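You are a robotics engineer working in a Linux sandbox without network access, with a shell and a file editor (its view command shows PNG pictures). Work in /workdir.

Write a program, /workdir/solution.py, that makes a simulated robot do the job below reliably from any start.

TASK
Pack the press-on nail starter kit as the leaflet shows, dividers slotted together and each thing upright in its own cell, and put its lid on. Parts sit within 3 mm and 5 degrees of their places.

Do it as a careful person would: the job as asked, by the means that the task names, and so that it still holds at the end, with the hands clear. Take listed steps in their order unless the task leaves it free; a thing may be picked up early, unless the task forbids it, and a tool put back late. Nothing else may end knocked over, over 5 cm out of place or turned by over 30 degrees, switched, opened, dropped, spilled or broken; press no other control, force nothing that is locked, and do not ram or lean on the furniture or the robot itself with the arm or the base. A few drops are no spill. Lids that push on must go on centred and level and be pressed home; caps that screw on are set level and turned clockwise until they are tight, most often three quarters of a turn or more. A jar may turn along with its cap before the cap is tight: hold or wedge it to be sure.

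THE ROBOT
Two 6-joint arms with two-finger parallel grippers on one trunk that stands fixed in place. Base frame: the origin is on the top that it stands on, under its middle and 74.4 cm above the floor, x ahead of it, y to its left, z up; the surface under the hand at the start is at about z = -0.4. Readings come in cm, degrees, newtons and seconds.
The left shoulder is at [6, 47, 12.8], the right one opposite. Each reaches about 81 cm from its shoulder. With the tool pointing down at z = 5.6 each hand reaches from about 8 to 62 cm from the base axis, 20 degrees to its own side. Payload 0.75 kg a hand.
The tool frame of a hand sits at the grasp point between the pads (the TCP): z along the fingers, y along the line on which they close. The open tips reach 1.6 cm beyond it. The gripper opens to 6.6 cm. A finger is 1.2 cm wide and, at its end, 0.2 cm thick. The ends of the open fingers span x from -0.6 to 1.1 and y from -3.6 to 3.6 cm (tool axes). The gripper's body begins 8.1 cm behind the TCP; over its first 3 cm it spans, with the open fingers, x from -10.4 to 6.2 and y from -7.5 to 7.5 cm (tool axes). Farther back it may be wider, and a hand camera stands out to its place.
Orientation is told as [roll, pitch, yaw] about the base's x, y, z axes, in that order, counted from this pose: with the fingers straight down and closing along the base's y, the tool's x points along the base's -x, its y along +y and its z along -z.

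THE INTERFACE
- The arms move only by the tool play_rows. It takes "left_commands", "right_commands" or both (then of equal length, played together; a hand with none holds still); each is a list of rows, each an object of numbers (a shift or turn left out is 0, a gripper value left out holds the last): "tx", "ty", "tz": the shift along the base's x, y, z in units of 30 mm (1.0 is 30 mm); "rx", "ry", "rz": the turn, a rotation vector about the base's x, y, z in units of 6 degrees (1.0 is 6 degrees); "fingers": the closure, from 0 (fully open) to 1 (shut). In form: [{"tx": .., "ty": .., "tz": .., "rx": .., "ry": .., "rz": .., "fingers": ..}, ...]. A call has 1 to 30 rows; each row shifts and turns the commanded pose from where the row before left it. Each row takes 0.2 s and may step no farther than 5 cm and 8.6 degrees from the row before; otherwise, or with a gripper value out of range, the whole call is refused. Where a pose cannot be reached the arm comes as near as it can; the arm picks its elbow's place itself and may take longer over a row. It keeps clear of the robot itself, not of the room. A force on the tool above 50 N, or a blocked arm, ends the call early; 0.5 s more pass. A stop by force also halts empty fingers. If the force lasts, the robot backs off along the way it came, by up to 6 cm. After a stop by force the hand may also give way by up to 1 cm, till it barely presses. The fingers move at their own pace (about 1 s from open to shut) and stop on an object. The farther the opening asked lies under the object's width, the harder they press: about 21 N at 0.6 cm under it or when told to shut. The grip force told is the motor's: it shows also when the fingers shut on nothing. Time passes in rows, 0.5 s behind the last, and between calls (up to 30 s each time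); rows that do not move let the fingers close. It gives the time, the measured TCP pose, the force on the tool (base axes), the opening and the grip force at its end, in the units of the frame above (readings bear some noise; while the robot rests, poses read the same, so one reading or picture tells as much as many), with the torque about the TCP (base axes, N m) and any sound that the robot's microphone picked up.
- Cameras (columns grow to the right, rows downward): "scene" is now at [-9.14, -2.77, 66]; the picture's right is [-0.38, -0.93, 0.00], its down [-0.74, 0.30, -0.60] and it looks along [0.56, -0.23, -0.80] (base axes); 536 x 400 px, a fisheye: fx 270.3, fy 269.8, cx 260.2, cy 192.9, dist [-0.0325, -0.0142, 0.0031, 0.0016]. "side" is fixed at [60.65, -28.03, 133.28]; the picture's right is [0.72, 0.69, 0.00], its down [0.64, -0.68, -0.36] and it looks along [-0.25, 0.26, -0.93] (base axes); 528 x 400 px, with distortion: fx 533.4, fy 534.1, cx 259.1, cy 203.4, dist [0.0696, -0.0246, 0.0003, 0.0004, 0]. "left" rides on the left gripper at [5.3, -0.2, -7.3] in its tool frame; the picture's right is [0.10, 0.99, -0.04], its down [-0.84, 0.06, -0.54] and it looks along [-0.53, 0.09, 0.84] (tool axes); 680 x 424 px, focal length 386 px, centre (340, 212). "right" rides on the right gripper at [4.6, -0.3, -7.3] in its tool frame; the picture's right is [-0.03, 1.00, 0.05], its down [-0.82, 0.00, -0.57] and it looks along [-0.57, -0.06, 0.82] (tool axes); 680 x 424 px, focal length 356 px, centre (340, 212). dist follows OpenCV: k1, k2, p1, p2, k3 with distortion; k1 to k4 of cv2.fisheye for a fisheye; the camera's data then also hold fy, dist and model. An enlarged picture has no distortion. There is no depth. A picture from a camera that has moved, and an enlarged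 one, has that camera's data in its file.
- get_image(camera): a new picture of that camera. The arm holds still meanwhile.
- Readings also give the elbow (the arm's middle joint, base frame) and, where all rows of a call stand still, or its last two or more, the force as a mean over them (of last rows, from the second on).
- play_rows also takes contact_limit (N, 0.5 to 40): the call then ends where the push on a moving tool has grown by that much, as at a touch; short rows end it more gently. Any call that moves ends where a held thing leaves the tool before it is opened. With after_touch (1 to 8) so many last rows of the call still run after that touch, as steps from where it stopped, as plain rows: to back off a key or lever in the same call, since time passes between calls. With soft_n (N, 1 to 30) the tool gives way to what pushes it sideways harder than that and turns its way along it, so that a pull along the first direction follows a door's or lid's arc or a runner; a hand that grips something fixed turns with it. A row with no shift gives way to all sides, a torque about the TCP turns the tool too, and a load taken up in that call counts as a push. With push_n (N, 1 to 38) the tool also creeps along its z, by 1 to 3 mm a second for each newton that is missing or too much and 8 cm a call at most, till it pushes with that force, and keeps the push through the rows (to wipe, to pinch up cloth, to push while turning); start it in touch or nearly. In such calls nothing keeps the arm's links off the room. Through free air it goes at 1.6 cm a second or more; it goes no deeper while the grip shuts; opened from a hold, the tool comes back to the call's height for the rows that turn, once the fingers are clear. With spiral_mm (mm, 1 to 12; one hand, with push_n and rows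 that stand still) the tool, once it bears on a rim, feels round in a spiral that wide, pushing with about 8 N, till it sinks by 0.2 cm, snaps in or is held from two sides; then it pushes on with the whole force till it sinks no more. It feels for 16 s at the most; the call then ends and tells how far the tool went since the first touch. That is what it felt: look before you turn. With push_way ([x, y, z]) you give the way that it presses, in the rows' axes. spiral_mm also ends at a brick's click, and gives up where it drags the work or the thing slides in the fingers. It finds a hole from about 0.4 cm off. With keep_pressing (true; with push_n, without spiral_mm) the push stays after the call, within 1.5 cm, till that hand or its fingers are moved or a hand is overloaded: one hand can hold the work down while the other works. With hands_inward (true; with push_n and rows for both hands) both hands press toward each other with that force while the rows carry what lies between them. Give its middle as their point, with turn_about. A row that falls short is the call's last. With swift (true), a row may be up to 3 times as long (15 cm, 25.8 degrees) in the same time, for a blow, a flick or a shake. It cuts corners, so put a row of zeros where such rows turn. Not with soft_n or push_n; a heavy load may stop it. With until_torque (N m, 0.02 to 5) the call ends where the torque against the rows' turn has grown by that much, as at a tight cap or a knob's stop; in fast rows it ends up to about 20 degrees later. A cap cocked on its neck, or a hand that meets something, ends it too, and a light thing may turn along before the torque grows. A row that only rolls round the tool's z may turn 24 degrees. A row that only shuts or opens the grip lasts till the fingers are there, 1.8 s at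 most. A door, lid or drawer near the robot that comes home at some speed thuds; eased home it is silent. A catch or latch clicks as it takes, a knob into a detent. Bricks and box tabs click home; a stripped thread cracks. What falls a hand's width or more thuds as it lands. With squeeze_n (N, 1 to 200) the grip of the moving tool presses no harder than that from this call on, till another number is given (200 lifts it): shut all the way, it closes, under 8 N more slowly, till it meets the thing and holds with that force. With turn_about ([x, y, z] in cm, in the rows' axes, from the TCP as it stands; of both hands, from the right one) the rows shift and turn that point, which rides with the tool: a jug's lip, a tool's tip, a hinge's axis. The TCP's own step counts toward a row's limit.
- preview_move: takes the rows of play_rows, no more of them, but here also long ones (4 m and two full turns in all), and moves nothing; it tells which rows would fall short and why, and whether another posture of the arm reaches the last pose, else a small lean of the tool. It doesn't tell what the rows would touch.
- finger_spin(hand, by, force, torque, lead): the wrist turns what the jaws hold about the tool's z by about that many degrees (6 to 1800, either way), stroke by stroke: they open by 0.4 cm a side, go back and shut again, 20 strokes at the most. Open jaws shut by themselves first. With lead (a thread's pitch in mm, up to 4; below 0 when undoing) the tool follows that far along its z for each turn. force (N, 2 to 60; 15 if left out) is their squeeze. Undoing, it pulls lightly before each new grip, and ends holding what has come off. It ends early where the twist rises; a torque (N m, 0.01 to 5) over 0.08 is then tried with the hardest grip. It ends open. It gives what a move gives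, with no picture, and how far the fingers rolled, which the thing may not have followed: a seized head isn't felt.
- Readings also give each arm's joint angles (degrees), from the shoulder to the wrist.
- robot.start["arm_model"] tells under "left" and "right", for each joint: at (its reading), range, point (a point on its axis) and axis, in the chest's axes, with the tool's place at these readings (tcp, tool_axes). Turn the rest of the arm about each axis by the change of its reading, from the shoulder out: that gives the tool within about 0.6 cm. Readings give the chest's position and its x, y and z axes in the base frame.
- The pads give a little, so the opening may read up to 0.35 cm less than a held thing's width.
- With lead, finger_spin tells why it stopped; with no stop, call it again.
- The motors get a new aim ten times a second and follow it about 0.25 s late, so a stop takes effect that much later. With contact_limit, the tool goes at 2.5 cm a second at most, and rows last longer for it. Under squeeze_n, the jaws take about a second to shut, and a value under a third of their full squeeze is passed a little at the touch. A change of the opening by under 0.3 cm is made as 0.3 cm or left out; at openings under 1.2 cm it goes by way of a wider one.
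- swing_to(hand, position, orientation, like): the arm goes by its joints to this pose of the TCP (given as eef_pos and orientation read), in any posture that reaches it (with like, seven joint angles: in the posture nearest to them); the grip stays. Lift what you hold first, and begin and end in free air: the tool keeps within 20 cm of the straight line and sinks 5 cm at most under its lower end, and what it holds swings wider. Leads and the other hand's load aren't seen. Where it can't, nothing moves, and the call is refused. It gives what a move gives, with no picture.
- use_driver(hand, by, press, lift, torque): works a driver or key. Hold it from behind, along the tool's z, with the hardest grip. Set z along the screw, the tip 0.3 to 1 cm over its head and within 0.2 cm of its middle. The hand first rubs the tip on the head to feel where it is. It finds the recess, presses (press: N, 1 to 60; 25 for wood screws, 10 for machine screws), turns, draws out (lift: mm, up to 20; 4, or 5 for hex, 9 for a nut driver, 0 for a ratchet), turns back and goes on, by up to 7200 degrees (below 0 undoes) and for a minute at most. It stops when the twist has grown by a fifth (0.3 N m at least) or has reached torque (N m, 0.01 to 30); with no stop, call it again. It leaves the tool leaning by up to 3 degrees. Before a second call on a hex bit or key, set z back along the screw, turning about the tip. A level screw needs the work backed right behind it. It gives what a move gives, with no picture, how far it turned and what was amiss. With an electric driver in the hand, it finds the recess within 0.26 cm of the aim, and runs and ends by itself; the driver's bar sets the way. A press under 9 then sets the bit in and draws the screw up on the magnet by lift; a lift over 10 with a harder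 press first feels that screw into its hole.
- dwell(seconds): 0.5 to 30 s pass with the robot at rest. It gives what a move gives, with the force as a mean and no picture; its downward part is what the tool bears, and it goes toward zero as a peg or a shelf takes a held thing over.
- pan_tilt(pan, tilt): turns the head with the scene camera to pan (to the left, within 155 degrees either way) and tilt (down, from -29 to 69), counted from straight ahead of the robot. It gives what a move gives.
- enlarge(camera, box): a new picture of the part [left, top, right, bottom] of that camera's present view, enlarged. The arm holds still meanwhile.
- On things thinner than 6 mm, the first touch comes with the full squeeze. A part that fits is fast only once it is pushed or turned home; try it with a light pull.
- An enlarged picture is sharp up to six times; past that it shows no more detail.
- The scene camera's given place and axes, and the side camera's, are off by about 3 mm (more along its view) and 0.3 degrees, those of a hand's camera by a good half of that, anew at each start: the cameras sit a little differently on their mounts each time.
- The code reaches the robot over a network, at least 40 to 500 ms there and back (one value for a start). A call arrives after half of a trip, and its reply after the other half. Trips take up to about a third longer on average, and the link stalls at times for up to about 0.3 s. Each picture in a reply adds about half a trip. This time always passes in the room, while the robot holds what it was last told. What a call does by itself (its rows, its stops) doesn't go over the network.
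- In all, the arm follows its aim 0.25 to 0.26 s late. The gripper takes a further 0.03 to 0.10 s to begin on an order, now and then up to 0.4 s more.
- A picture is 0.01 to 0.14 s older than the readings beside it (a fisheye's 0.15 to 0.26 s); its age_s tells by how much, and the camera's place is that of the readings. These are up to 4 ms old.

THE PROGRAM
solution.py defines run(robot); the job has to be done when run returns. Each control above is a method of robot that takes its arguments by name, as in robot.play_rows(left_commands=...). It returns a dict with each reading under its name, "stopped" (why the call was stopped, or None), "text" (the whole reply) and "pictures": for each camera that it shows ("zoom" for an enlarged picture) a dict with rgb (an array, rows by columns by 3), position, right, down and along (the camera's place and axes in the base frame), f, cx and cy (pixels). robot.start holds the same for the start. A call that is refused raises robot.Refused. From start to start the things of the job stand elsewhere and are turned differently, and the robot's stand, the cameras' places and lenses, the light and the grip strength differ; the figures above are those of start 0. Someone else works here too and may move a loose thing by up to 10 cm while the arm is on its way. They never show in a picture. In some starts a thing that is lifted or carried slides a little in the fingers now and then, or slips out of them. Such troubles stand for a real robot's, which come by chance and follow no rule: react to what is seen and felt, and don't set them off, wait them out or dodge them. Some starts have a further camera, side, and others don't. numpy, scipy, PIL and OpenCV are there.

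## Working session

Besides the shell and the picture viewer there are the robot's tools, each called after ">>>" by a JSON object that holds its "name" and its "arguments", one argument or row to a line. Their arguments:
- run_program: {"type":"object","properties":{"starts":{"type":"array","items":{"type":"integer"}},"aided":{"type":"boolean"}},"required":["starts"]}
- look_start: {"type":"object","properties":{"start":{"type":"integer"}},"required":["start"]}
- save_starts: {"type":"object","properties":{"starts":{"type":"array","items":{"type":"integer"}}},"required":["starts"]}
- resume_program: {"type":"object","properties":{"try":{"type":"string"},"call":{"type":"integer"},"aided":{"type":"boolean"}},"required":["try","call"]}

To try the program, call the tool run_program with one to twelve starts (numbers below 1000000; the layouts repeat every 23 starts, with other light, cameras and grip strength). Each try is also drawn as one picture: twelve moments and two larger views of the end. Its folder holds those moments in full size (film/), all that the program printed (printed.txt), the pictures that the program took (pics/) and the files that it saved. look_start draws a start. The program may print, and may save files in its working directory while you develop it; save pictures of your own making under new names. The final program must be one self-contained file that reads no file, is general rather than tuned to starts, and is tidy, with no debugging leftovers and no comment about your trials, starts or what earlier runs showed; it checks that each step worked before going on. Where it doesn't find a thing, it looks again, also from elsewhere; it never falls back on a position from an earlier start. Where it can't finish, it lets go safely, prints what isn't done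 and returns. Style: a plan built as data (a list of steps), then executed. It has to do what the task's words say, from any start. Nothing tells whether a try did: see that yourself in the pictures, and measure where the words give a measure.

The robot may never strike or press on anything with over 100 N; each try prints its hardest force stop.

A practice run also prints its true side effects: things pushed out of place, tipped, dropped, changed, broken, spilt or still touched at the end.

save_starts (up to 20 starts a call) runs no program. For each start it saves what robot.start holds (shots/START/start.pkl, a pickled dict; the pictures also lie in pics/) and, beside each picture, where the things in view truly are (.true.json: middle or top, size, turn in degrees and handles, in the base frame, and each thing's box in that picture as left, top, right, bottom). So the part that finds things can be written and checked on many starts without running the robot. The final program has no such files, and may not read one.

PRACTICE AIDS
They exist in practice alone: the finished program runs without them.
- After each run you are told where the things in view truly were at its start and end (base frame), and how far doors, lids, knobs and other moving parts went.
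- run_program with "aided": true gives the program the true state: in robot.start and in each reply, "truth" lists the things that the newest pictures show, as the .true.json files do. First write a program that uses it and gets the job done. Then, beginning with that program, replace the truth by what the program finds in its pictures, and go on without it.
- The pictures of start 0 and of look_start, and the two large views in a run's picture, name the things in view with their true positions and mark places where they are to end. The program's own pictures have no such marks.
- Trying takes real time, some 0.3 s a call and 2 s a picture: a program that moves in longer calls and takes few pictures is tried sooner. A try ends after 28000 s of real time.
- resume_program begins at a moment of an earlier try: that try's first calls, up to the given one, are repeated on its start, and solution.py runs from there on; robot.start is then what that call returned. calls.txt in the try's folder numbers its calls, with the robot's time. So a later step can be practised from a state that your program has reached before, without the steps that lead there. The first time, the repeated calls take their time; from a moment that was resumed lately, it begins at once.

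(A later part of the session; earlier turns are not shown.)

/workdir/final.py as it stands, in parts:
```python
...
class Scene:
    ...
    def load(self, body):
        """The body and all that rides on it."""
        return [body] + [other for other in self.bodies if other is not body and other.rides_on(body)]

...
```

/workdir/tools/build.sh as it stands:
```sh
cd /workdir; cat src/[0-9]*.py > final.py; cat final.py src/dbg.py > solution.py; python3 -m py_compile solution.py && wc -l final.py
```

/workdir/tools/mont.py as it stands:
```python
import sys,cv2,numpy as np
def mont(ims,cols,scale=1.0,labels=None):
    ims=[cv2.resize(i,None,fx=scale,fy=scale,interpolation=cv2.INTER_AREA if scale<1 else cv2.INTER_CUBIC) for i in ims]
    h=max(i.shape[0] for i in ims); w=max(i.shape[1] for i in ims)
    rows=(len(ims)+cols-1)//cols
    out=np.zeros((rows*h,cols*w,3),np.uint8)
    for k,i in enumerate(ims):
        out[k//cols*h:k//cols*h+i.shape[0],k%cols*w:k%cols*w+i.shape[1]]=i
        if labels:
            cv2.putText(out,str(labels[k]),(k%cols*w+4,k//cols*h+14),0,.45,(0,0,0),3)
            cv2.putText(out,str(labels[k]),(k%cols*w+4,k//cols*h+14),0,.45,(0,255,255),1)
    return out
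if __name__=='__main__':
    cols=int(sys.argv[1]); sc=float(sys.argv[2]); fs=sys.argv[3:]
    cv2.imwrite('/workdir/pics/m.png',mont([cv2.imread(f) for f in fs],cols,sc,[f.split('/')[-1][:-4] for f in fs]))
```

```bash
cd /workdir && sed -n '/^def stitch/,$p' src/35_survey.py
```

```text
def stitch(pictures, f=800):
    """Joins enlarged pictures into one; the first must cover the others."""
    canvas = {**pictures[0], "f": f, "cx": 0.5, "cy": 0.5}
    corners = View(canvas).project([(2, -47, 0), (2, 47, 0), (72, 0, 28)])
    origin, size = corners.min(0), np.ptp(corners, axis=0).astype(int)
    layers = []
    for picture in pictures:
        ratio, rgb = f / picture["f"], picture["rgb"].astype(np.float32)
        warp = np.c_[np.eye(2) * ratio, -origin - ratio * (np.array([picture["cx"], picture["cy"]]) - 0.5)]
        layers.append((cv2.warpAffine(rgb, warp, size, borderMode=cv2.BORDER_REPLICATE),
                       cv2.warpAffine(np.ones(rgb.shape[:2]), warp, size) > 0.99))
    whole = layers[0][0].copy()
    for rgb, covered in layers[1:]:
        whole[covered] = rgb[covered] * np.median((layers[0][0][covered] + 1) / (rgb[covered] + 1), 0)
    return View({**canvas, "rgb": whole, "cx": 0.5 - origin[0], "cy": 0.5 - origin[1]})


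def likeness(seen, wanted):
    """0 to 1: how alike two tones are. Hue counts most, then saturation, then brightness."""
    saturation, hue = norm(wanted[..., 1:]), unit(wanted[..., 1:])
    miss = seen - wanted
    paler = (miss[..., 1:] * hue).sum(-1) / (0.05 + 0.28 * saturation)
    off_hue = (miss[..., 1] * hue[..., 1] - miss[..., 2] * hue[..., 0]) / (0.05 + 0.12 * saturation)
    return np.exp(-0.5 * ((miss[..., 0] / 0.35) ** 2 + paler ** 2 + off_hue ** 2))


def map_pixels(view, z, cell=MAP_CELL):
    """Where the cells of a level map at height z are in a view. Rows run along y, columns along x."""
    x, y = (np.arange(low, low + size, cell) for low, size in zip(MAP_CORNER, MAP_SIZE))
    return view.project(np.stack(np.meshgrid(x, y, [z]), -1)[:, :, 0])


def uncovered(view, bodies, margin=1):
    """The view's clear pixels that none of the bodies covers."""
    other = copy.copy(view)
    other.clear = view.clear.copy()
    for body in bodies:
        other.hide(body.points(), margin)
    return other.clear


def map_ground(scene, view):
    """Notes the tone of the table and trays, as the background of the things on them."""
    pixels = np.clip(map_pixels(view, scene.table), 0, view.size - 1)
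    rgb = np.clip(lookup(view.rgb, pixels), 0, 255).astype(np.uint8)
    covered = lookup(uncovered(view, scene.bodies, 4), pixels) < 0.99
    scene.ground = tone(cv2.medianBlur(cv2.inpaint(rgb, covered.astype(np.uint8), 3, cv2.INPAINT_NS), 13))


def shown_pixels(scene, view, body):
    """Sample pixels where a view should show a body with its load, their expected tones, and the share not hidden."""
    corners = view.project(np.vstack([other.points() for other in scene.load(body)]))
    pixels = corners.min(0) + (square_grid(0.5, 0.03) + 0.5) * np.ptp(corners, axis=0)
    own, tones = scene.render(view, pixels, scene.load(body))
    shown = (own < scene.render(view, pixels, scene.others(body))[0]) & (lookup(view.clear, pixels) > 0.99)
    return pixels[shown], tones[shown], shown.sum() / max(np.isfinite(own).sum(), 1)


def learn_tones(scene, view, body):
    """Notes how the body's materials look in today's light."""
    pixels, expected, _ = shown_pixels(scene, view, body)
    pose = body.world()
    _, solid, normal = body.shape.cast(apply(inverse(pose), view.world()[:3, 3]), view.rays(pixels) @ pose[:3, :3])
    seen, materials = tone(lookup(view.rgb, pixels)), np.array(body.shape.materials)[solid]
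    for material, face in itertools.product(set(materials), (0, 1)):
        chosen = (materials == material) & ((normal @ pose[2, :3] < 0.5) == face)
        if chosen.sum() >= 12:
            scene.tones[material][face] += 0.7 * np.median((seen - expected)[chosen], 0)


def presence(scene, view, body):
    """0 to 1: how well a head view shows the body where it is thought to be, in outline and colour."""
    pixels, tones, _ = shown_pixels(scene, view, body)
    edges = scene.all_edges(view, body, 3)
    if len(pixels) < 5 or len(edges.local) < 10:
        return 0.0
    weight, normal = support(view, edges), placed(view, edges)[2]
    both_ways = np.linalg.det(normal.T * weight @ normal) / np.linalg.det(normal.T @ normal + np.eye(2))
    return np.sqrt(abs(both_ways) * likeness(tone(lookup(view.rgb, pixels)), tones).mean())


def ground_level(scene, view, body):
    """The height of what a body stands on: the table, or a tray, which is paler."""
    points = body.points()[:, :2].astype(np.float32)
    middle, size, angle = cv2.minAreaRect(points)
    corners = cv2.boxPoints((middle, np.add(size, 1.2), angle))
    ring = np.linspace(corners, np.roll(corners, 1, 0), 15).reshape(-1, 2)
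    pixels = view.project(np.c_[ring, np.full(len(ring), scene.table + TRAY / 2)])
    pixels = pixels[lookup(uncovered(view, scene.bodies + [body]), pixels) > 0.99]
    wood = np.median(scene.ground[44:164, 10:26].reshape(-1, 3), 0)[1:]
    on_tray = len(pixels) and np.mean(tone(lookup(view.rgb, pixels))[:, 1:] @ wood < 0.65 * wood @ wood) > 0.35
    return scene.table + TRAY * body.scale * bool(on_tray)


def patch_score(chart, cell, half, yaw):
    """How much a rectangle of these half sizes stands out at each place of a map."""
    grid = square_grid(norm(half) + 2.5, cell)
    side = round(len(grid) ** 0.5)
    ahead, aside = (np.abs(grid @ at(yaw=yaw)[:2, :2]) - half).T.reshape(2, side, side)
    inside = (ahead <= 0) & (aside <= 0)
    around = ((ahead > 0) & (ahead < 2.5) & (aside <= 0)) | ((ahead <= 0) & (aside > 0.2) & (aside < 0.5))
    return cv2.filter2D(chart, -1, (inside - 0.6 * around) / inside.sum(), borderType=cv2.BORDER_CONSTANT)


def pattern_score(scene, view, chart, cell, z, part, pose):
    """How much each place of a map of tones at height z looks like the part does in this pose."""
    part.pose = pose
    grid = square_grid(1.3 * part.shape.radius, cell) + pose[:2, 3]
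    side = round(len(grid) ** 0.5)
    depth, wanted = scene.render(view, view.project(np.c_[grid, np.full(len(grid), z)]), scene.load(part))
    weight = (np.isfinite(depth) / np.isfinite(depth).sum()).reshape(side, side)
    wanted_mean = weight.ravel() @ wanted
    wanted = cv2.GaussianBlur((wanted - wanted_mean).reshape(side, side, 3) * (weight > 0)[..., None], (0, 0), 0.7)
    wanted -= np.tensordot(weight, wanted)
    mean = cv2.filter2D(chart, -1, weight)
    variance = cv2.filter2D(norm(chart) ** 2, -1, weight) - norm(mean) ** 2
    shared = sum(cv2.filter2D(chart[..., k], -1, weight * wanted[..., k]) for k in range(3))
    return 2 * shared / (variance + np.sum(weight * norm(wanted) ** 2)) * likeness(mean, wanted_mean) ** 0.15


def nearness(places, near):
    return np.interp(norm(places - near), (16, 26, 50), (1, 0.5, 0.3)) if near is not None else 1


def guesses(scene, view, part, yaws, near=None):
    """Likely poses of a standing part, best first: by its pattern, colour or thin bright top."""
    size, faint = part.shape.high - part.shape.low, part.kind is SHORT_DIVIDER and part.lit > -0.5
    half, tones = np.maximum(size[:2] / 2, 0.14 if faint else 0.5), tone(view.rgb)
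    free = uncovered(view, scene.others(part))
    if len(set(part.shape.materials) - {"rib"}) > 1:
        cell, z = part.shape.radius / 18, scene.table + 0.7 * size[2]
        pixels = map_pixels(view, z, cell)
        chart = lookup(cv2.GaussianBlur(tones, (0, 0), 6 * cell), pixels)
        poses = [at(40, 0, scene.table, yaw) for yaw in yaws]
        scores = (pattern_score(scene, view, chart, cell, z, part, pose) * lookup(free, pixels) for pose in poses)
    else:
        top, side = scene.tones[part.shape.materials[0]]
        marks = likeness(tones, np.average([top, side + (part.lit, 0, 0)], 0, (size[1], size[2] / 2)))
        cell, foot = min(half[1], 0.25), scene.table + TRAY
        chart = np.mean([lookup(marks * free, map_pixels(view, foot + share * size[2], cell))
                         for share in (0.25, 0.5, 0.75)], 0, np.float32)
        if faint:
            ridge = cv2.morphologyEx(np.log(view.rgb.min(2) + 12), cv2.MORPH_TOPHAT, np.ones((7, 7)))
            chart *= np.minimum(lookup(ridge * free, map_pixels(view, foot + size[2], cell)) / 0.12, 1)
        scores = (patch_score(chart, cell, half, yaw) for yaw in yaws)
    best = best_yaw = 0
    for yaw, score in zip(yaws, scores):
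        best, best_yaw = np.maximum(best, score), np.where(score > best, yaw, best_yaw)
    best *= nearness(MAP_CORNER + cell * np.dstack(np.indices(best.shape)[::-1]), near)
    for _ in range(10):
        row, column = np.unravel_index(best.argmax(), best.shape)
        yaw = float(best_yaw[row, column])
        yield at(*(MAP_CORNER + cell * np.array([column, row])), scene.table + TRAY / 2, yaw)
        cv2.ellipse(best, ((float(column), float(row)), 2.4 * half / cell, yaw / DEG), 0, -1)


def fit_level(scene, view, part, shift, height, yaw, reaches=(8, 5, 3, 2)):
    """Fits a part that stays level, with its load, to one view."""
    free = {part: spread(part, shift, height, 0, yaw)}
    fit(scene, [(view, body) for body in scene.bulk(part)], free, reaches)


def settle(scene, view, part, reach, turns):
    """Brings a part from a rough place to where its edges agree best with a head view."""
    start, middle = part.world(), part.middle()
    pixels_per_cm = view.f / norm(middle - view.world()[:3, 3])
    pitch = max(reach * pixels_per_cm / 8, 1)
    slope_map, shifts = slopes(view, 0.6 * pitch), square_grid(reach * pixels_per_cm, pitch)
    best = (0, start)
    for yaw in turns:
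        part.place(at(*middle, yaw) @ at(*-middle) @ start)
        edges = scene.all_edges(view, part, 3 + part.shape.radius)
        if len(edges.local) > 5:
            _, pixels, normal = placed(view, edges)
            scores = edge_scores(slope_map, pixels + shifts[:, None], normal, edges.step)
            if scores.max() > best[0]:
                there = view.on_plane(view.project(middle) + shifts[scores.argmax()], middle[2])
                best = (scores.max(), at(*there - middle) @ part.world())
    part.place(best[1])
    fit_level(scene, view, part, 2, 0.04 * part.shape.radius, 0.2, np.linspace(2 * pitch + 1, 2, 4))


def set_height(view, part, level):
    """Slides a part along the line of sight until it rests at this level."""
    eye = view.world()[:3, 3]
    ratio = (eye[2] - level) / (eye[2] - part.foot())
    part.pose = at(*(ratio - 1) * (np.r_[part.middle()[:2], part.foot()] - eye)) @ part.pose


def set_down(scene, view, part):
    """Puts a part that a head view shows on the table or tray under it."""
    set_height(view, part, scene.table if part.name == "box" else ground_level(scene, view, part))
    fit_level(scene, view, part, 1, 0, 0.1, (3, 2))


def find(scene, view, part, refuted=()):
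    """Looks for a standing part all over a head view. Leaves it at the best place and returns its presence.

    A thin part is easily mistaken for a rim, so places in full sight and near its last one are preferred.
    """
    thin, turns = part.shape.high[1] < 0.5, part.kind.turns
    step, reach = (3 if thin else 10) * DEG, (0.3 if thin else 1.2) + 0.1 * part.shape.radius
    yaws = np.arange(-np.pi, 2 * np.pi / turns - np.pi, step) if turns else [0]
    trials = step * np.arange(-5, 5, 0.5) if turns == 4 else step * np.arange(-1.5, 2, 0.5)
    best, near = (0.0, 0.0, part.pose, 0.0), part.middle()[:2] if thin else None
    for part.lit in (0.0, 0.2, -0.3, -0.65) if thin else (0.0,):
        for guess in guesses(scene, view, part, yaws, near):
            for shift in (0, -1.6, 1.6) if turns == 2 else (0,):
                part.pose = guess @ at(shift * reach)
                settle(scene, view, part, reach, trials if turns else [0])
                rank = shown = presence(scene, view, part) * (clearance(part.middle()[None], refuted, 1.0) == 1.0)
                if thin:
                    rank *= nearness(part.middle()[:2], near) * shown_pixels(scene, view, part)[2]
                best = max(best, (rank, shown, part.pose, part.lit), key=FIRST)
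            if best[0] > 0.5:
                break
        if best[0] > 0.45:
            break
    _, shown, part.pose, part.lit = best
    return shown


def find_leaflet(scene, view, leaflet):
    leaflet.pose = next(guesses(scene, view, leaflet, np.arange(-135, -44, 5) * DEG))
    settle(scene, view, leaflet, 6, np.arange(-10, 11, 2.5) * DEG)
    fit(scene, [(view, leaflet)], {leaflet: spread(leaflet, 4, 3, 0.5 * DEG, 0.1)}, (12, 8, 6, 4, 3, 2))
    return support(view, scene.edges(view, leaflet), 2.5).mean()


def size_up(scene, view, part):
    """Gives a part the size at which, looking the same, it stands on the table."""
    fit_level(scene, view, part, 3, 3, 0.1, (5, 3, 2, 2))
    eye = view.world()[:3, 3]
    ratio = (eye[2] - scene.table) / (eye[2] - part.pose[2, 3])
    part.pose = at(*(ratio - 1) * (part.pose[:3, 3] - eye)) @ part.pose
    part.resize(part.scale * ratio)
```

```bash
cd /workdir && sh tools/build.sh && P=runs/032_start169/pics && Q=runs/032_start162/pics && python3 tools/mont.py 4 0.55 $P/057_zoom.png $P/058_zoom.png $P/{065,067,070,073,076,079}_left.png $Q/{302_zoom,303_left,307_zoom,308_left,314_zoom,315_left,319_zoom,320_left,341_zoom,344_left,346_left,349_left}.png; sed -n 280,318p runs/032_start162/calls.txt | tr '\n' ';'
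```

```text
2128 final.py
280 347.8 s play_rows;281 350.2 s play_rows;282 350.3 s enlarge;283 350.4 s get_image;284 357.7 s play_rows;285 359.3 s play_rows;286 359.3 s enlarge;287 359.4 s get_image;288 360.9 s play_rows;289 362.5 s play_rows;290 364.1 s play_rows;291 364.9 s play_rows;292 365.7 s play_rows;293 367.5 s play_rows;294 368.2 s play_rows;295 369.3 s dwell;296 370.2 s play_rows;297 371.9 s play_rows;298 376.3 s play_rows;299 377.6 s play_rows;300 378.7 s dwell;301 378.8 s enlarge;302 378.8 s enlarge;303 378.9 s enlarge;304 379.0 s enlarge;305 379.1 s enlarge;306 379.2 s enlarge;307 379.2 s enlarge;308 379.7 s enlarge;309 384.1 s play_rows;310 384.2 s get_image;311 388.5 s play_rows;312 388.6 s get_image;313 395.3 s play_rows;314 397.0 s play_rows;315 397.0 s get_image;316 404.1 s dwell;317 405.1 s dwell;318 409.7 s play_rows;
```

View /workdir/pics/m.png

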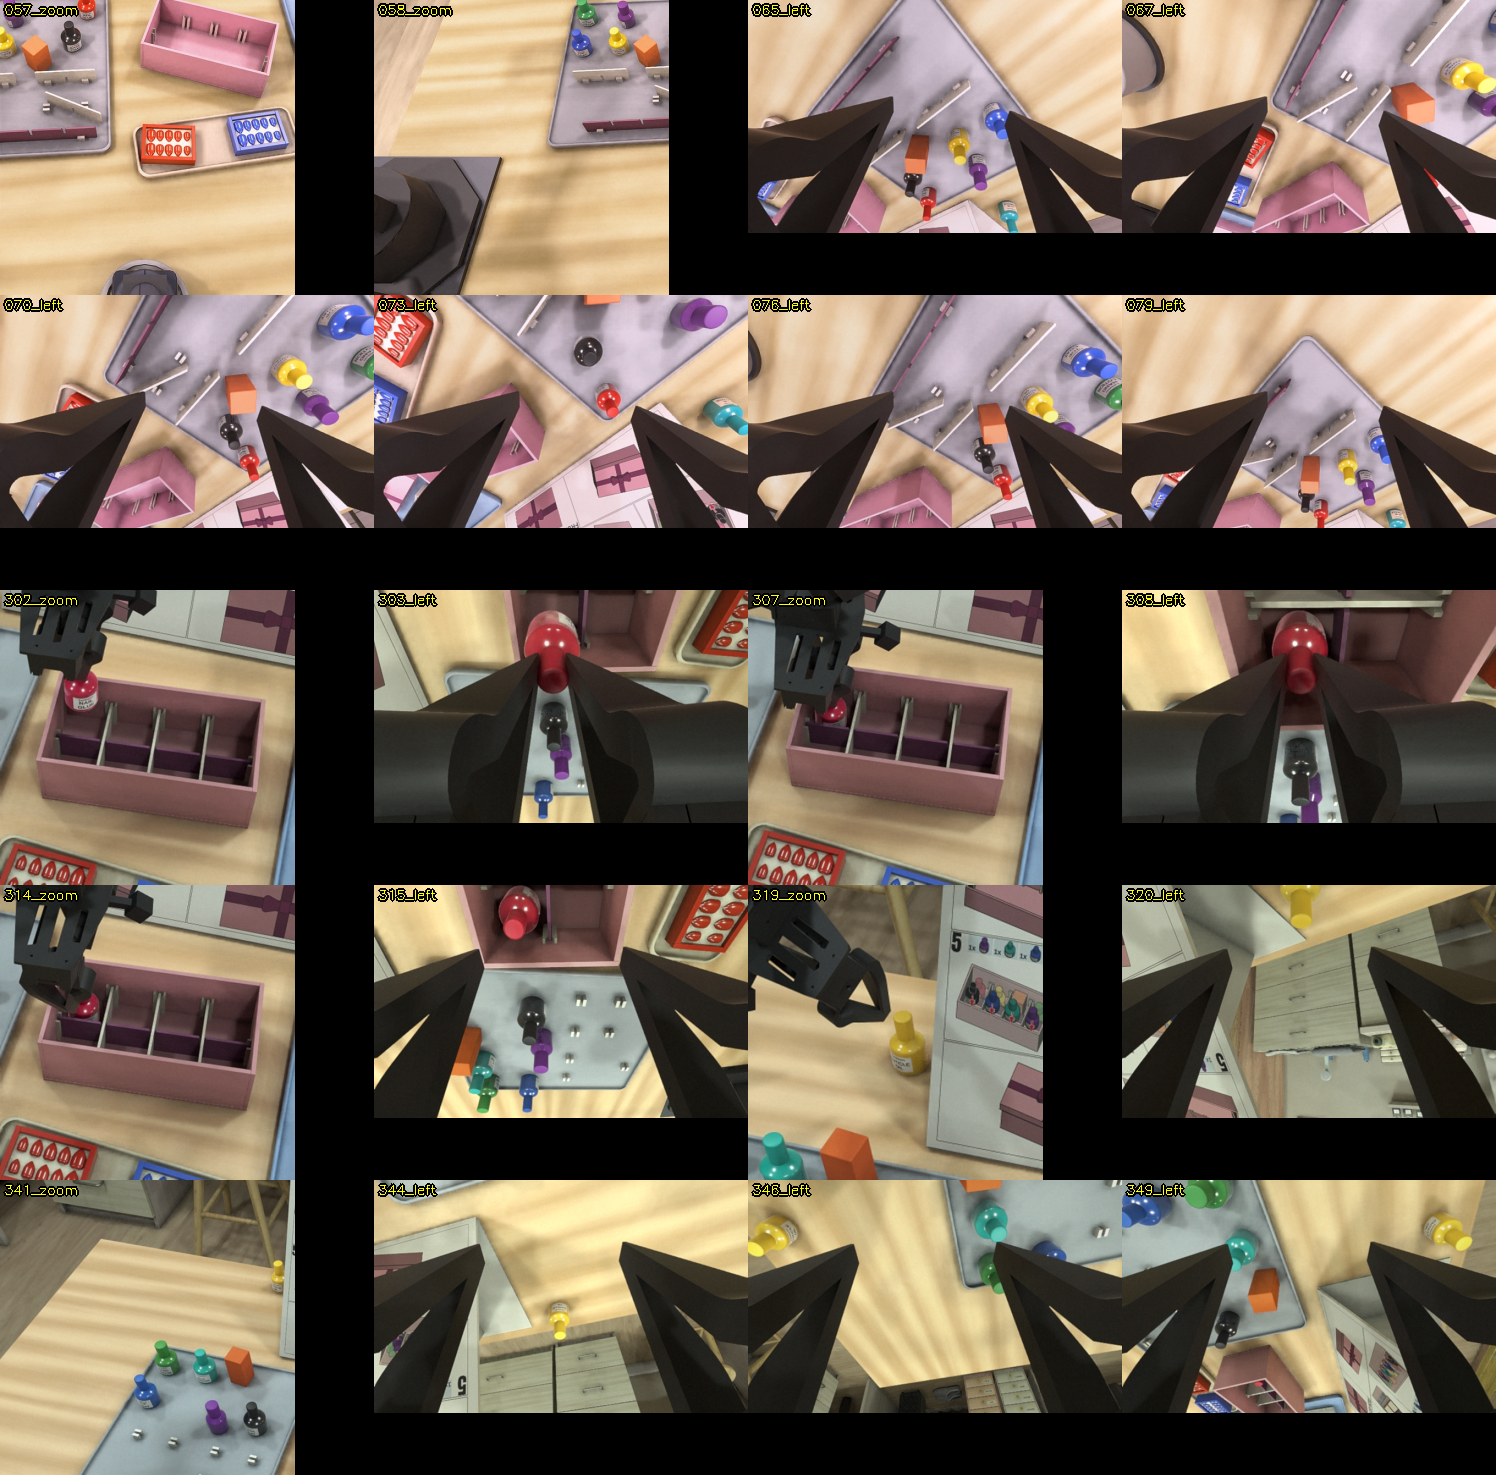

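>>> {"name": "run_program", "arguments": {
  "starts": [162,169],
  "aided": true
}}

```text
start 162: the program ran to its end; ended at 913 s after 729 calls; force stops 0; side effects: none; picture: runs/033_start162/film.png
truly, at the start (base frame, cm): starter kit box middle [31.8, -2.4, 3.0], turned -100.0 degrees; long divider middle [24.6, 22.5, 2.0], turned 84.0 degrees; short divider middle [27.9, 20.9, 2.0], turned -79.0 degrees; upper tier middle [31.3, -29.6, 1.9], turned 75.0 degrees; short divider middle [35.6, 28.4, 2.0], turned -105.0 degrees; short divider middle [31.5, 17.0, 2.0], turned 73.0 degrees; bow lid middle [18.8, -25.2, 2.3], turned 87.0 degrees; mini glue bottle middle [44.2, 11.0, 3.1], turned -105.0 degrees; mini oil bottle middle [61.5, 14.8, 2.5], turned -120.0 degrees; mini buffer block middle [46.8, 17.7, 3.1], turned 68.0 degrees; mini lotion bottle middle [48.9, 29.0, 3.1], turned -105.0 degrees; base coat bottle middle [37.6, 14.6, 3.1], turned -117.0 degrees; top coat bottle middle [42.5, 30.7, 3.1], turned -105.0 degrees; mini remover bottle middle [47.3, 23.0, 3.1], turned -105.0 degrees; glitter vial middle [37.8, 19.9, 3.1], turned 155.0 degrees; nail case middle [20.0, 6.3, 1.4], turned 74.0 degrees
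truly, at the end (base frame, cm): starter kit box middle [32.2, -2.7, 3.0], turned -99.0 degrees; long divider middle [32.2, -2.7, 1.8], turned 81.0 degrees; short divider middle [31.6, -7.2, 1.8], turned 171.0 degrees; upper tier middle [32.3, -2.8, 7.2], turned 81.0 degrees; short divider middle [32.9, 1.7, 1.8], turned 171.0 degrees; short divider middle [32.3, -2.7, 1.8], turned -9.0 degrees; bow lid middle [32.3, -2.8, 8.9], turned -99.0 degrees; mini glue bottle middle [35.6, 3.6, 2.9], turned -69.0 degrees; mini oil bottle middle [34.8, -0.8, 2.9], turned -84.0 degrees; mini buffer block middle [34.2, -5.3, 2.9], turned 80.0 degrees; mini lotion bottle middle [33.5, -9.7, 2.9], turned -159.0 degrees; base coat bottle middle [31.2, 4.2, 2.9], turned -126.0 degrees; top coat bottle middle [30.5, -0.2, 2.9], turned -114.0 degrees; mini remover bottle middle [29.7, -4.6, 2.9], turned -97.0 degrees; glitter vial middle [29.0, -8.9, 2.9], turned -138.0 degrees; nail case middle [32.9, 1.6, 7.4], turned -100.0 degrees
wall 1174 cpu 124

start 169: the program ran to its end; ended at 1266 s after 842 calls; force stops 0; side effects: none; picture: runs/033_start169/film.png
truly, at the start (base frame, cm): starter kit box middle [35.7, -9.5, 2.5], turned -107.0 degrees; long divider middle [21.5, 15.3, 1.4], turned 93.0 degrees; short divider middle [25.8, 10.0, 1.4], turned 67.0 degrees; upper tier middle [42.4, -37.0, 1.4], turned -70.0 degrees; short divider middle [30.2, 23.2, 1.4], turned -87.0 degrees; short divider middle [30.9, 11.5, 1.4], turned 93.0 degrees; bow lid middle [28.7, -37.5, 1.8], turned 96.0 degrees; mini glue bottle middle [43.8, 9.3, 2.6], turned -87.0 degrees; mini oil bottle middle [36.4, 21.3, 2.6], turned -87.0 degrees; mini buffer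 block middle [33.9, 15.9, 2.6], turned -41.0 degrees; mini lotion bottle middle [42.6, 27.9, 2.6], turned -87.0 degrees; base coat bottle middle [37.6, 11.3, 2.6], turned -63.0 degrees; top coat bottle middle [36.0, 27.5, 2.6], turned -87.0 degrees; mini remover bottle middle [56.0, 18.7, 2.0], turned -137.0 degrees; glitter vial middle [42.0, 20.8, 2.6], turned -138.0 degrees; nail case middle [20.5, -3.2, 0.9], turned -92.0 degrees
truly, at the end (base frame, cm): starter kit box middle [36.0, -9.8, 2.5], turned -108.0 degrees; long divider middle [36.0, -9.9, 1.3], turned 72.0 degrees; short divider middle [34.6, -14.1, 1.3], turned -18.0 degrees; upper tier middle [36.0, -9.8, 6.7], turned -108.0 degrees; short divider middle [37.4, -5.7, 1.3], turned -18.0 degrees; short divider middle [36.1, -9.8, 1.3], turned -17.0 degrees; bow lid middle [36.0, -9.8, 8.4], turned -108.0 degrees; mini glue bottle middle [40.1, -4.3, 2.4], turned -86.0 degrees; mini oil bottle middle [38.8, -8.4, 2.4], turned -119.0 degrees; mini buffer block middle [37.4, -12.7, 2.4], turned -18.0 degrees; mini lotion bottle middle [36.2, -16.8, 2.4], turned -146.0 degrees; base coat bottle middle [35.9, -2.7, 2.4], turned -82.0 degrees; top coat bottle middle [34.6, -7.0, 2.4], turned -119.0 degrees; mini remover bottle middle [33.3, -11.3, 2.4], turned -141.0 degrees; glitter vial middle [31.9, -15.4, 2.4], turned -110.0 degrees; nail case middle [37.5, -5.5, 6.9], turned -108.0 degrees
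wall 1589 cpu 248
```

```bash
cd /workdir && cp final_032.py solution.py; grep -E "SEEK|HUNT|TROUBLE|STOCK" runs/033_start169/trace.txt | cut -c1-200 | head -30; grep -A12 "STEP oil" runs/033_start162/trace.txt | cut -c1-180 | head -30; grep -E "TROUBLE" runs/033_start162/trace.txt; python3 tools/snap.py runs/033_start169 runs/033_start162; ls cache/033_start169 | grep stock; ls cache | tr '\n' ' ' | cut -c1-900
```

```text
55 SEEK sho [29.9, 22.9, 1.6] head 53 hand 67 clarity 85 col 75 share 100 lit 0.0
57 SEEK sho [25.1, 8.9, 1.6] head 59 hand 6 clarity 65 col 83 share 100 lit 0.0
59 SEEK sho [30.6, 11.3, 1.6] head 58 hand 47 clarity 76 col 87 share 100 lit 0.0
61 SEEK sho [40.5, 5.9, 1.6] head 11 hand 9 clarity 27 col 30 share 100 lit 0.0
63 SEEK sho [27.2, 13.7, 1.6] head 16 hand 12 clarity 29 col 47 share 100 lit -0.3
65 SEEK sho [24.5, 4.7, 1.6] head 9 hand 6 clarity 18 col 31 share 100 lit 0.2
67 SEEK sho [23.7, 28.4, 1.6] head 8 hand 0 clarity 3 col 53 share 100 lit 0.2
75 HUNT sho 4 p5 [22.6, -15.9, -0.6] tilt 118 true [25.8, 10.0, 1.4] 0
82 HUNT sho 7 p3 [21.8, 15.5, -1.0] tilt 30 true [25.8, 10.0, 1.4] 0
91 HUNT sho 10 p5 [21.8, 15.1, -0.8] tilt 30 true [25.8, 10.0, 1.4] 0
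99 HUNT sho 13 p66 [25.5, 9.8, 1.6] tilt 0 true [25.8, 10.0, 1.4] 0
99 STOCK missing [] moved [('short divider 1', [29.9, 22.9, 1.6], 1.0), ('short divider 2', [30.6, 11.3, 1.6], 1.0), ('short divider 3', [25.5, 9.8, 1.6], 1.0)]
142 STOCK missing [] moved [] lon[0 0 0|0 0 0]p0
305 STOCK missing [] moved [] sho[0 0 0|0 0 1]p0 sho[0 0 1|0 0 0]p0 sho[0 0 0|1 0 0]p0
481 TROUBLE the hand camera does not show the lotion
494 SEEK lot [30.0, -0.4, 2.1] head 32 hand 38 clarity 61 col 38 share 100 lit 0.0
494 STOCK missing [] moved [('lotion', [30.0, -0.4, 2.1], 1.0)] glu[1 0 0|0 0 0]p0 oil[0 -1 0|0 0 0]p0 buf[0 0 0|0 0 0]p0 lot[-140 -104 -4|0 0 0]p32
702 STOCK missing [] moved [] glu[1 0 0|0 0 0]p0 oil[0 -1 0|0 0 0]p0 buf[0 0 0|0 0 0]p0 lot[-1 1 0|0 0 0]p0 bas[-1 -1 0|0 0 0]p0 top[-1 0 0|0 0 0]p0 rem[0 1 0|0 0 0]p0 gli[-1 1 0|0 0 0]p0
735 STOCK missing [] moved [] upp[0 0 0|0 0 0]p0
806 STOCK missing [] moved [] red[-1 1 0|0 0 0]p0 blu[-1 1 0|0 0 0]p0
842 STOCK missing [] moved [] lid[0 0 -1|0 0 0]p0
287 STEP oil
287 pick left 4.03 tilt 34 (61 15 yaw -45 bend 50) (35 -1 yaw -8 bend 66)
291  look  oil 69/67 p46  col[65, 66]
299   grip 1.41
302  look  oil 39/66 
306  look  box 84/80 p70 oil[0 0 0|0 2 0] 55/- rel[-1.1 -2.8 76.4|-1.6 -0.1 0.0]T[-1.2 -1.7 76.8|1]
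310  look  box 75/80 p71 oil 50/- rel[0.8 1.2 53.1|0.0 -0.5 -0.0]T[0.3 1.6 53.8|2]
314  look  box 47/81 p72 oil 50/- rel[-1.1 -0.2 0.4|0.1 -0.1 -0.0]T[-0.4 -0.6 0.8|2]
316   letgo
321  look  box 60/83 p74 oil[2 0 0|0 0 0] 59/- rel[-0.2 1.7 0.0|0.0 -0.0 -0.0]T[0.3 1.6 0.8|0] col[79, -1]
321 STEP oil
321 pick right 0.48 tilt 12 (35 -1 yaw 7 bend 53) (35 -1 yaw 7 bend 53)
325  look  box 71/78 p68 oil 50/24 rel[-0.2 1.6 0.0|0.0 -0.0 -0.0]T[0.3 1.6 0.8|0] col[71, 50]
330   grip 1.41
333  look  oil 30/37 
336  look  box 69/79 p70 oil 38/37 rel[1.7 1.8 69.0|0.8 -0.0 -0.0]T[1.3 1.7 69.8|1]
340  look  box 64/79 p68 oil 36/33 rel[-0.8 0.3 52.4|-0.2 0.3 -0.0]T[-0.6 0.4 52.8|0]
344  look  box 61/78 p69 oil 37/- rel[0.8 0.6 1.4|0.0 -0.0 -0.0]T[0.4 0.6 1.8|0]
345   letgo
350  look  box 71/79 p67 oil 55/49 rel[-0.2 0.2 0.0|0.0 0.0 -0.0]T[0.6 -0.4 0.8|0] col[71, 61]
350 STEP buffer block
350 pick left 3.29 tilt 24 (47 18 yaw -22 bend 85) (34 -5 yaw -8 bend 42)
354  look  buf 89/88 p75  col[66, 88]
388 TROUBLE the fingers did not get the lotion
0052_stock.pkl
0141_stock.pkl
0304_stock.pkl
0491_stock.pkl
0701_stock.pkl
0734_stock.pkl
0805_stock.pkl
0841_stock.pkl
015_start2 015_start3 015_start7 016_start1 016_start5 017_start11 017_start12 017_start13 017_start14 017_start15 017_start16 017_start17 017_start18 017_start20 017_start21 019_start35 019_start37 020_start22 020_start23 020_start25 020_start26 020_start27 020_start28 020_start29 021_start94 021_start95 021_start97 021_start98 022_start100 022_start103 022_start105 024_start110 026_start11 026_start5 026_start7 027_start7 031_start150 033_start162 033_start169 b030.txt b031.txt sd_015_start2.pkl sd_015_start3.pkl sd_015_start7.pkl sd_016_start0.pkl sd_016_start1.pkl sd_016_start10.pkl sd_016_start4.pkl sd_016_start5.pkl sd_016_start6.pkl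 sd_016_start8.pkl sd_016_start9.pkl sd_017_start11.pkl sd_017_start12.pkl sd_017_start13.pkl sd_017_start14.pkl sd_017_start15.pkl sd_017_start16.pkl sd_017_start17.pkl sd_017_start18.pkl sd_017_start20.pkl sd_017_start21.pkl sd_019_start19.pkl sd_019_
```

```bash
cd /workdir && sed -n 1,110p src/40_arm.py; sed -n '/^class Arm/,$p' src/40_arm.py
```

```text
# ---------------------------------------------------------------- the arms

DOWN = twist([0, 0, 0, 0, np.pi, 0])
JOINT_AXES = (2, 1, 1, 2, 1, 2)
FULL_OPENING = 6.6
TIP, PAD_MIDDLE = 1.56, 0.3

# In the tool's frame: the rail, the housing, the camera and the wrist.
BULK = Shape([block((-3, 3), (-7.8, 7.8), (-10.4, -7.4)), block((-10.8, -3), (-2.6, 2.6), (-17, -10.5)),
              block((3, 6.9), (-1.3, 1.3), (-9.6, -6.8)), block((-3.8, 2.8), (-2.8, 2.8), (-22, -10.4))])
# Cross sections of a finger: z, the span in x, and the span outward from its pad.
FINGER = np.array([(TIP, -0.23, 0.79, 0.03, 0.16), (-2.4, -1.8, 1.72, 0.48, 1.45),
                   (-4.3, -2.3, 3.0, 0.6, 2.3), (-6.5, -2.6, 3.0, 0.75, 2.65)])


def finger_points(opening, side, sections=FINGER):
    z, low, high, inner, outer = np.transpose(sections)
    return np.vstack([np.c_[x, side * (opening / 2 + y), z] for x in (low, (low + high) / 2, high)
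                      for y in (inner, outer)])


class Trouble(Exception):
    """Something is not as it should be for going on."""


class Linkage:
    """An arm as its readings have it. Angles count from an arm that points straight up."""

    def __init__(self, start, hand):
        model = start["arm_model"][hand]
        points = np.array([model["point"][k] for k in (1, 3, 5)] + [model["tcp"]])
        self.shoulder = start["chest position"] + points[0] @ np.array(start["chest axes"])
        self.upper, self.fore, self.hand = norm(np.diff(points, axis=0))

    def frames(self, q):
        """The frame of each joint and, last, that of the tool."""
        pose, frames = at(*self.shoulder), []
        for angle, axis, length in zip(q, JOINT_AXES, (0, self.upper, self.fore, 0, 0, self.hand)):
            frames.append(pose @ twist(angle * np.eye(6)[3 + axis]))
            pose = frames[-1] @ at(z=length)
        return np.array(frames + [pose])

    def pose(self, q):
        return self.frames(q)[-1]

    def solve(self, pose):
        """Joint angles for a tool pose; the elbow comes out straight if it is out of reach."""
        upper, fore = self.upper, self.fore
        wrist = pose[:3, 3] - self.hand * pose[:3, 2] - self.shoulder
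        bend = np.arccos(np.clip((wrist @ wrist - upper ** 2 - fore ** 2) / (2 * upper * fore), -1, 1))
        lean = np.arctan2(norm(wrist[:2]), wrist[2]) - np.arctan2(fore * np.sin(bend), upper + fore * np.cos(bend))
        swing = np.arctan2(wrist[1], wrist[0])
        rest = twist([0, 0, 0, 0, -lean - bend, 0]) @ at(yaw=-swing) @ pose
        return np.array([swing, lean, bend, np.arctan2(rest[1, 2], rest[0, 2]),
                         np.arccos(np.clip(rest[2, 2], -1, 1)), np.arctan2(rest[2, 1], -rest[2, 0])])

    def jacobian(self, q):
        """Per joint: the tool's shift in the base's axes and its turn in its own."""
        frames = self.frames(q)
        axes = frames[range(6), :3, JOINT_AXES]
        return np.hstack([np.cross(axes, frames[6, :3, 3] - frames[:6, :3, 3]), axes @ frames[6, :3, :3]]).T

    def levers(self, q):
        """The lever that the arm's weight has on each joint, in forearm lengths."""
        frames = self.frames(q)
        axes = frames[range(6), :3, JOINT_AXES]
        arms = apply(frames[6], [0, 0, -self.hand / 2]) - frames[:6, :3, 3]
        arms[1] += 0.55 * (frames[2, :3, 3] - frames[1, :3, 3])
        return (axes[:, 0] * arms[:, 1] - axes[:, 1] * arms[:, 0]) / self.fore


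class Calibration:
    """Where the tool truly is for given readings; a Kalman filter fed by the hand camera."""

    OFFSET, FLEX, BASE, TOOL, LOCAL = (slice(k, k + 6) for k in range(0, 30, 6))
    SPREAD = np.concatenate([
        np.array([0.8, 0.8, 0.8, 2.5, 2.5, 2.5]) * DEG, np.array([0, 0.4, 0.4, 1, 1, 0]) * DEG,
        [0.6] * 3 + [0.4 * DEG] * 3, [0.06] * 3 + [0.25 * DEG] * 3, [0.06] * 3 + [0.15 * DEG] * 3, [0.01]])

    def __init__(self, linkage):
        self.linkage, self.q = linkage, np.zeros(6)
        self.state, self.covariance = np.zeros(len(self.SPREAD)), np.diag(self.SPREAD ** 2)

    def pose(self, q, change=0.0):
        state = self.state + change
        pose = self.linkage.pose(q + state[self.OFFSET] + state[self.FLEX] * self.linkage.levers(q))
        pose[:3, 3] *= 1 + state[-1]
        return twist(state[self.BASE]) @ pose @ twist(state[self.TOOL] + state[self.LOCAL])

    def solve(self, pose):
        state = self.state
        pose = inverse(twist(state[self.BASE])) @ pose @ inverse(twist(state[self.TOOL] + state[self.LOCAL]))
        pose[:3, 3] /= 1 + state[-1]
        q = self.linkage.solve(pose) - state[self.OFFSET]
        return q - state[self.FLEX] * self.linkage.levers(q)

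    def sensitivity(self):
        back = inverse(self.pose(self.q))
        return np.array([untwist(back @ self.pose(self.q, 1e-5 * e)) for e in np.eye(len(self.state))]).T / 1e-5

    def predict(self, q):
        """Lets the local correction fade with the way gone. Returns the tool's pose and covariance."""
        kept = np.ones(len(self.state))
        kept[self.LOCAL] = 0.93 * np.exp(-np.sum(((q - self.q) / [0.5, 0.7, 0.7, 1, 1, 2]) ** 2))
        self.q, self.state = q, self.state * kept
        self.covariance = self.covariance * np.outer(kept, kept) + np.diag((1 - kept ** 2) * self.SPREAD ** 2)
        sensitivity = self.sensitivity()
        return self.pose(q), sensitivity @ self.covariance @ sensitivity.T
class Arm:
    """One arm with its gripper and camera. Poses given to it are true ones."""

    def __init__(self, robot, hand):
        self.robot, self.hand = robot, hand
        self.linkage = Linkage(robot.start, hand)
        self.calibration = Calibration(self.linkage)
        self.tool = Body(np.eye(4))
        self.held, self.grasp, self.source, self.attempts = None, None, None, 0
        self.read(robot.start)
        self.motors = Motors(self.linkage, self.q)
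        self.mount = inverse(self.tool.pose) @ View(robot.start["pictures"][hand]).pose
        self.rest = at(*self.linkage.shoulder * [1, 0.96, 0] + [20, 0, 28]) @ DOWN

    def read(self, reply):
        pose = at(*reply[self.hand + "_eef_pos"])
        pose[:3, :3] = Rotation.from_euler("xyz", reply[self.hand + "_orientation"], degrees=True).as_matrix()
        self.q = self.linkage.solve(pose @ DOWN)
        self.tool.pose = self.calibration.pose(self.q)
        self.opening = reply[self.hand + "_gripper_width"]

    def play(self, rows, **options):
        try:
            reply = self.robot.play_rows(**{self.hand + "_commands": rows}, **options)
            self.read(reply)
            reason = reply["stopped"]
        except self.robot.Refused as refusal:
            reason = refusal
        if reason:
            self.motors.anchor(self.q, 1.0)
            raise Trouble(f"the {self.hand} arm stopped: {reason}")

    def follow(self, path, touching=False):
        """Goes through these joint angles, one row each."""
        before = self.q
        rows = self.motors.rows(self.q, path)
        for first in range(0, len(rows), 30):
            self.play(rows[first:first + 30])
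        if np.abs(wrap(self.q - path[-1])).max() > 8 * DEG:
            self.motors.anchor(self.q, 1.0)
            raise Trouble(f"the {self.hand} arm fell short")
        if not touching:
            self.motors.learn(before, self.q)

    def line(self, start, end, pace):
        """Joint angles along a straight line, at a pace in cm a row."""
        shift, turn = end[:3, 3] - start[:3, 3], untwist(inverse(start) @ end)[3:]
        count = int(max(norm(shift), norm(turn) * 20) / pace) + 1
        return [self.calibration.solve(at(*share * shift) @ start @ twist([0, 0, 0, *share * turn]))
                for share in np.arange(1, count + 1) / count]

    def move(self, pose, pace=1.0, touching=False):
        self.follow(self.line(self.tool.pose, pose, pace), touching)

    def align(self, pose, points, play, offset=np.eye(4), pace=1.0):
        """Brings a frame, offset from the tool, to a pose, until its points are right within a play along its axes."""
        self.move(pose @ inverse(offset), pace)
        goal, extra = self.calibration.solve(pose @ inverse(offset)), np.zeros(6)
        for patience in np.linspace(1, 1.8, 10):
            miss = apply(inverse(pose) @ self.tool.pose @ offset, points) - points
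            if np.all(np.abs(miss) < np.multiply(play, patience)):
                break
            before = self.q
            self.follow([goal + extra])
            stuck = (goal - self.q) * np.sign(goal - before) > 0.5 * np.abs(goal - before)
            extra = np.clip(extra + 0.6 * (goal - self.q), -0.3 * DEG, 0.3 * DEG) * stuck

    def set_fingers(self, opening):
        if abs(opening - self.opening) > 0.15:
            self.play([{"fingers": float(np.clip(1 - opening / FULL_OPENING, 0, 1))}])

    def shut(self, grasp):
        """Grips. A thick thing is met slowly first, so that it is not jolted."""
        for squeeze in (5, grasp.squeeze) if grasp.width > 0.6 else (grasp.squeeze,):
            self.play([{"fingers": 1.0}], squeeze_n=squeeze)

    def grips(self, grasp):
        return max(0.25 * grasp.width, grasp.width - 0.45) < self.opening < grasp.width + 0.3

    def view(self):
        view = View(self.robot.get_image(camera=self.hand)["pictures"][self.hand])
        view.pose, view.parent = self.mount, self.tool
        return view

    def hide_fingers(self, view, margin):
        for side, sections in itertools.product(SIDES, zip(FINGER, FINGER[1:])):
            view.hide(apply(self.tool.pose, finger_points(self.opening, side, sections)), margin)

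    def hide(self, view):
        """Marks what the whole arm covers in a head view."""
        self.hide_fingers(view, 0.002 * view.f)
        for solid in BULK.solids:
            view.hide(apply(self.tool.pose, solid), 0.002 * view.f)
        joints = self.linkage.frames(self.q)[[1, 2, 4], :3, 3]
        ball = 4.5 * unit(np.array(list(itertools.product((-1, 0, 1), repeat=3))))
        for ends in (joints[:2], joints[1:]):
            view.hide((ends[:, None] + ball).reshape(-1, 3), 1)

    def find_mount(self):
        """Corrects the camera's place on the gripper by the outlines of the open fingers."""
        view, scene = self.view(), Scene()
        scene.ground, scene.tones["finger"] = tone(np.full((2, 2, 3), 170)), tone([COLOURS["finger"]] * 2)
        shape = Shape([(finger_points(self.opening, side, FINGER[:2]), "finger") for side in SIDES])
        fingers = Body(np.eye(4), shape, self.tool)
        for side in SIDES:
            view.hide(apply(self.tool.pose, finger_points(self.opening, side, FINGER[1:])), 8)
        fit(scene, [(view, fingers)], {view: np.diag([0.16] * 3 + [0.2 * DEG] * 3) ** 2}, (26, 18, 12, 8, 5, 3, 2, 2))
        found = support(view, scene.edges(view, fingers), 2.5).mean() > 0.5
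        if found:
            self.mount = view.pose
        return found
```

```bash
cd /workdir && grep -B4 -A8 "TROUBLE" runs/033_start162/trace.txt | cut -c1-200; grep -B9 -A3 "TROUBLE" runs/033_start169/trace.txt | cut -c1-200; python3 - <<'E'
import pickle
for s,a,b in ((162,375,410),(169,470,496)):
    log=pickle.load(open(f'/workdir/runs/033_start{s}/log.pkl','rb')); prev=None
    for i in range(a,b):
        n,k,r=log[i]; t=[(t['centre'],t['yaw']) for t in r.get('truth',[]) if 'lotion' in t['name']]
        if t!=prev or s==162 and 381<i<390: print(s,i,n,t,r.get('left_eef_pos'),r.get('left_gripper_width'),r.get('right_eef_pos'))
        prev=t
E
sed -n 49,79p src/50_job.py
```

```text
380 STEP lotion
380 pick left 3.98 tilt 24 (49 29 yaw -0 bend 93) (33 -9 yaw -53 bend 42)
383  look  lot 73/67 p44  col[65, 52]
388   grip 0.00
388 TROUBLE the fingers did not get the lotion
402 DIV 66(199) 75(56) 87(44) 86(43)
409 HUNT lot 4 p60 [45.5, 28.1, 2.7] tilt 0 true [45.5, 27.8, 3.1] 0
409 STOCK missing [] moved [('lotion', [45.5, 28.1, 2.7], 1.0)] glu[-1 1 0|0 0 0]p0 oil[0 0 0|0 0 0]p0 buf[0 1 0|0 0 0]p0 lot[-389 64 1|0 0 0]p0
409 STEP lotion
409 pick left 3.98 tilt 24 (45 28 yaw -0 bend 99) (33 -9 yaw -53 bend 42)
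412  look  lot 81/72  col[69, 57]
417   grip 1.60
420  look  lot[0 0 0|0 2 0] 46/66 
456  look  lot 76/61 p37  col[72, 45]
461   grip 1.59
464  look  lot 50/58 
467  look  lot 63/10 
471  look  lot 63/23 
472   letgo
477  look  lot 72/52 p29  col[57, 35]
477 STEP lotion
477 pick right 1.94 tilt 24 (27 -0 yaw -0 bend 68) (36 -17 yaw -63 bend 78)
481 TROUBLE the hand camera does not show the lotion
481  look  lot 6/- 
492 DIV 49(197) 86(52) 88(40) 85(41)
494 SEEK lot [30.0, -0.4, 2.1] head 32 hand 38 clarity 61 col 38 share 100 lit 0.0
162 375 play_rows [([48.9, 29.0, 3.1], -105.0)] [34.8, -4.42, 5.58] 2.62 [25.76, -45.67, 28.55]
162 382 enlarge [([48.9, 29.0, 3.1], -105.0)] None None None
162 383 get_image [([48.9, 29.0, 3.1], -105.0)] None None None
162 384 play_rows [([48.9, 29.0, 3.1], -105.0)] [46.55, 29.54, 11.24] 2.37 [25.76, -45.66, 28.54]
162 385 play_rows [([45.5, 27.8, 3.1], -105.0)] [48.02, 29.61, 7.99] 2.37 [25.76, -45.66, 28.54]
162 386 play_rows [([45.5, 27.8, 3.1], -105.0)] [49.01, 29.58, 5.79] 2.37 [25.76, -45.66, 28.54]
162 387 play_rows [([45.5, 27.8, 3.1], -105.0)] [49.21, 29.64, 5.83] 0.0 [25.76, -45.66, 28.54]
162 388 play_rows [([45.5, 27.8, 3.1], -105.0)] [49.21, 29.64, 5.83] 0.0 [25.76, -45.66, 28.54]
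162 389 dwell [([45.5, 27.8, 3.1], -105.0)] [49.21, 29.64, 5.83] 0.0 [25.76, -45.66, 28.54]
169 470 enlarge [([27.3, 0.1, 2.0], -87.0)] None None None
169 479 play_rows [([30.4, -0.2, 2.0], -84.0)] [26.23, 45.19, 28.42] 6.59 [24.33, 0.59, 10.81]
def corners(part):
    """The corners of a part's bounding box; those at even places are the lower ones."""
    return np.array(block(*zip(part.shape.low, part.shape.high))[0])


def follow_slide(scene, views, part, frame, angle):
    """Slides a part in a frame's x-z plane and turns it about its y axis, if the views clearly ask for that."""
    pitches = np.unique(square_grid(angle, 0.16 / part.shape.radius))
    poses = [frame @ twist([0, 0, 0, 0, pitch, 0]) @ inverse(frame) @ part.world() for pitch in pitches]
    shifts = np.insert(square_grid(1.2, 0.12), 1, 0, axis=1) @ frame[:3, :3].T
    scores, count = np.zeros((len(poses), len(shifts))), 0
    for view in views:
        edges = scene.edges(view, part, 3 + part.shape.radius / 2)
        slope_map = slopes(view, 0.05 * view.f / norm(part.middle() - view.world()[:3, 3]))
        count += len(edges.local)
        for k, pose in enumerate(poses if len(edges.local) else []):
            points = apply(pose, edges.local)
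            normal = across(view, points, edges.along @ pose[:3, :3].T)[1]
            pixels = view.project(points + shifts[:, None])
            scores[k] += edge_scores(slope_map, pixels, normal, edges.step) * len(points)
    change = np.hypot(pitches[:, None] * part.shape.radius, norm(shifts))
    scores *= 1 - 0.1 * change
    k, j = np.unravel_index(scores.argmax(), scores.shape)
    if scores[k, j] > max(5 + 1.3 * scores[change < 0.2].max(), 8 + 0.2 * count):
        part.place(at(*shifts[j]) @ poses[k])


def follow_shift(scene, views, part):
    """The same for a part that may have shifted on what it stands on."""
    follow_slide(scene, views, part, twist([*part.middle(), np.pi / 2, 0, 0]), 8 * DEG * part.has_yaw())
```

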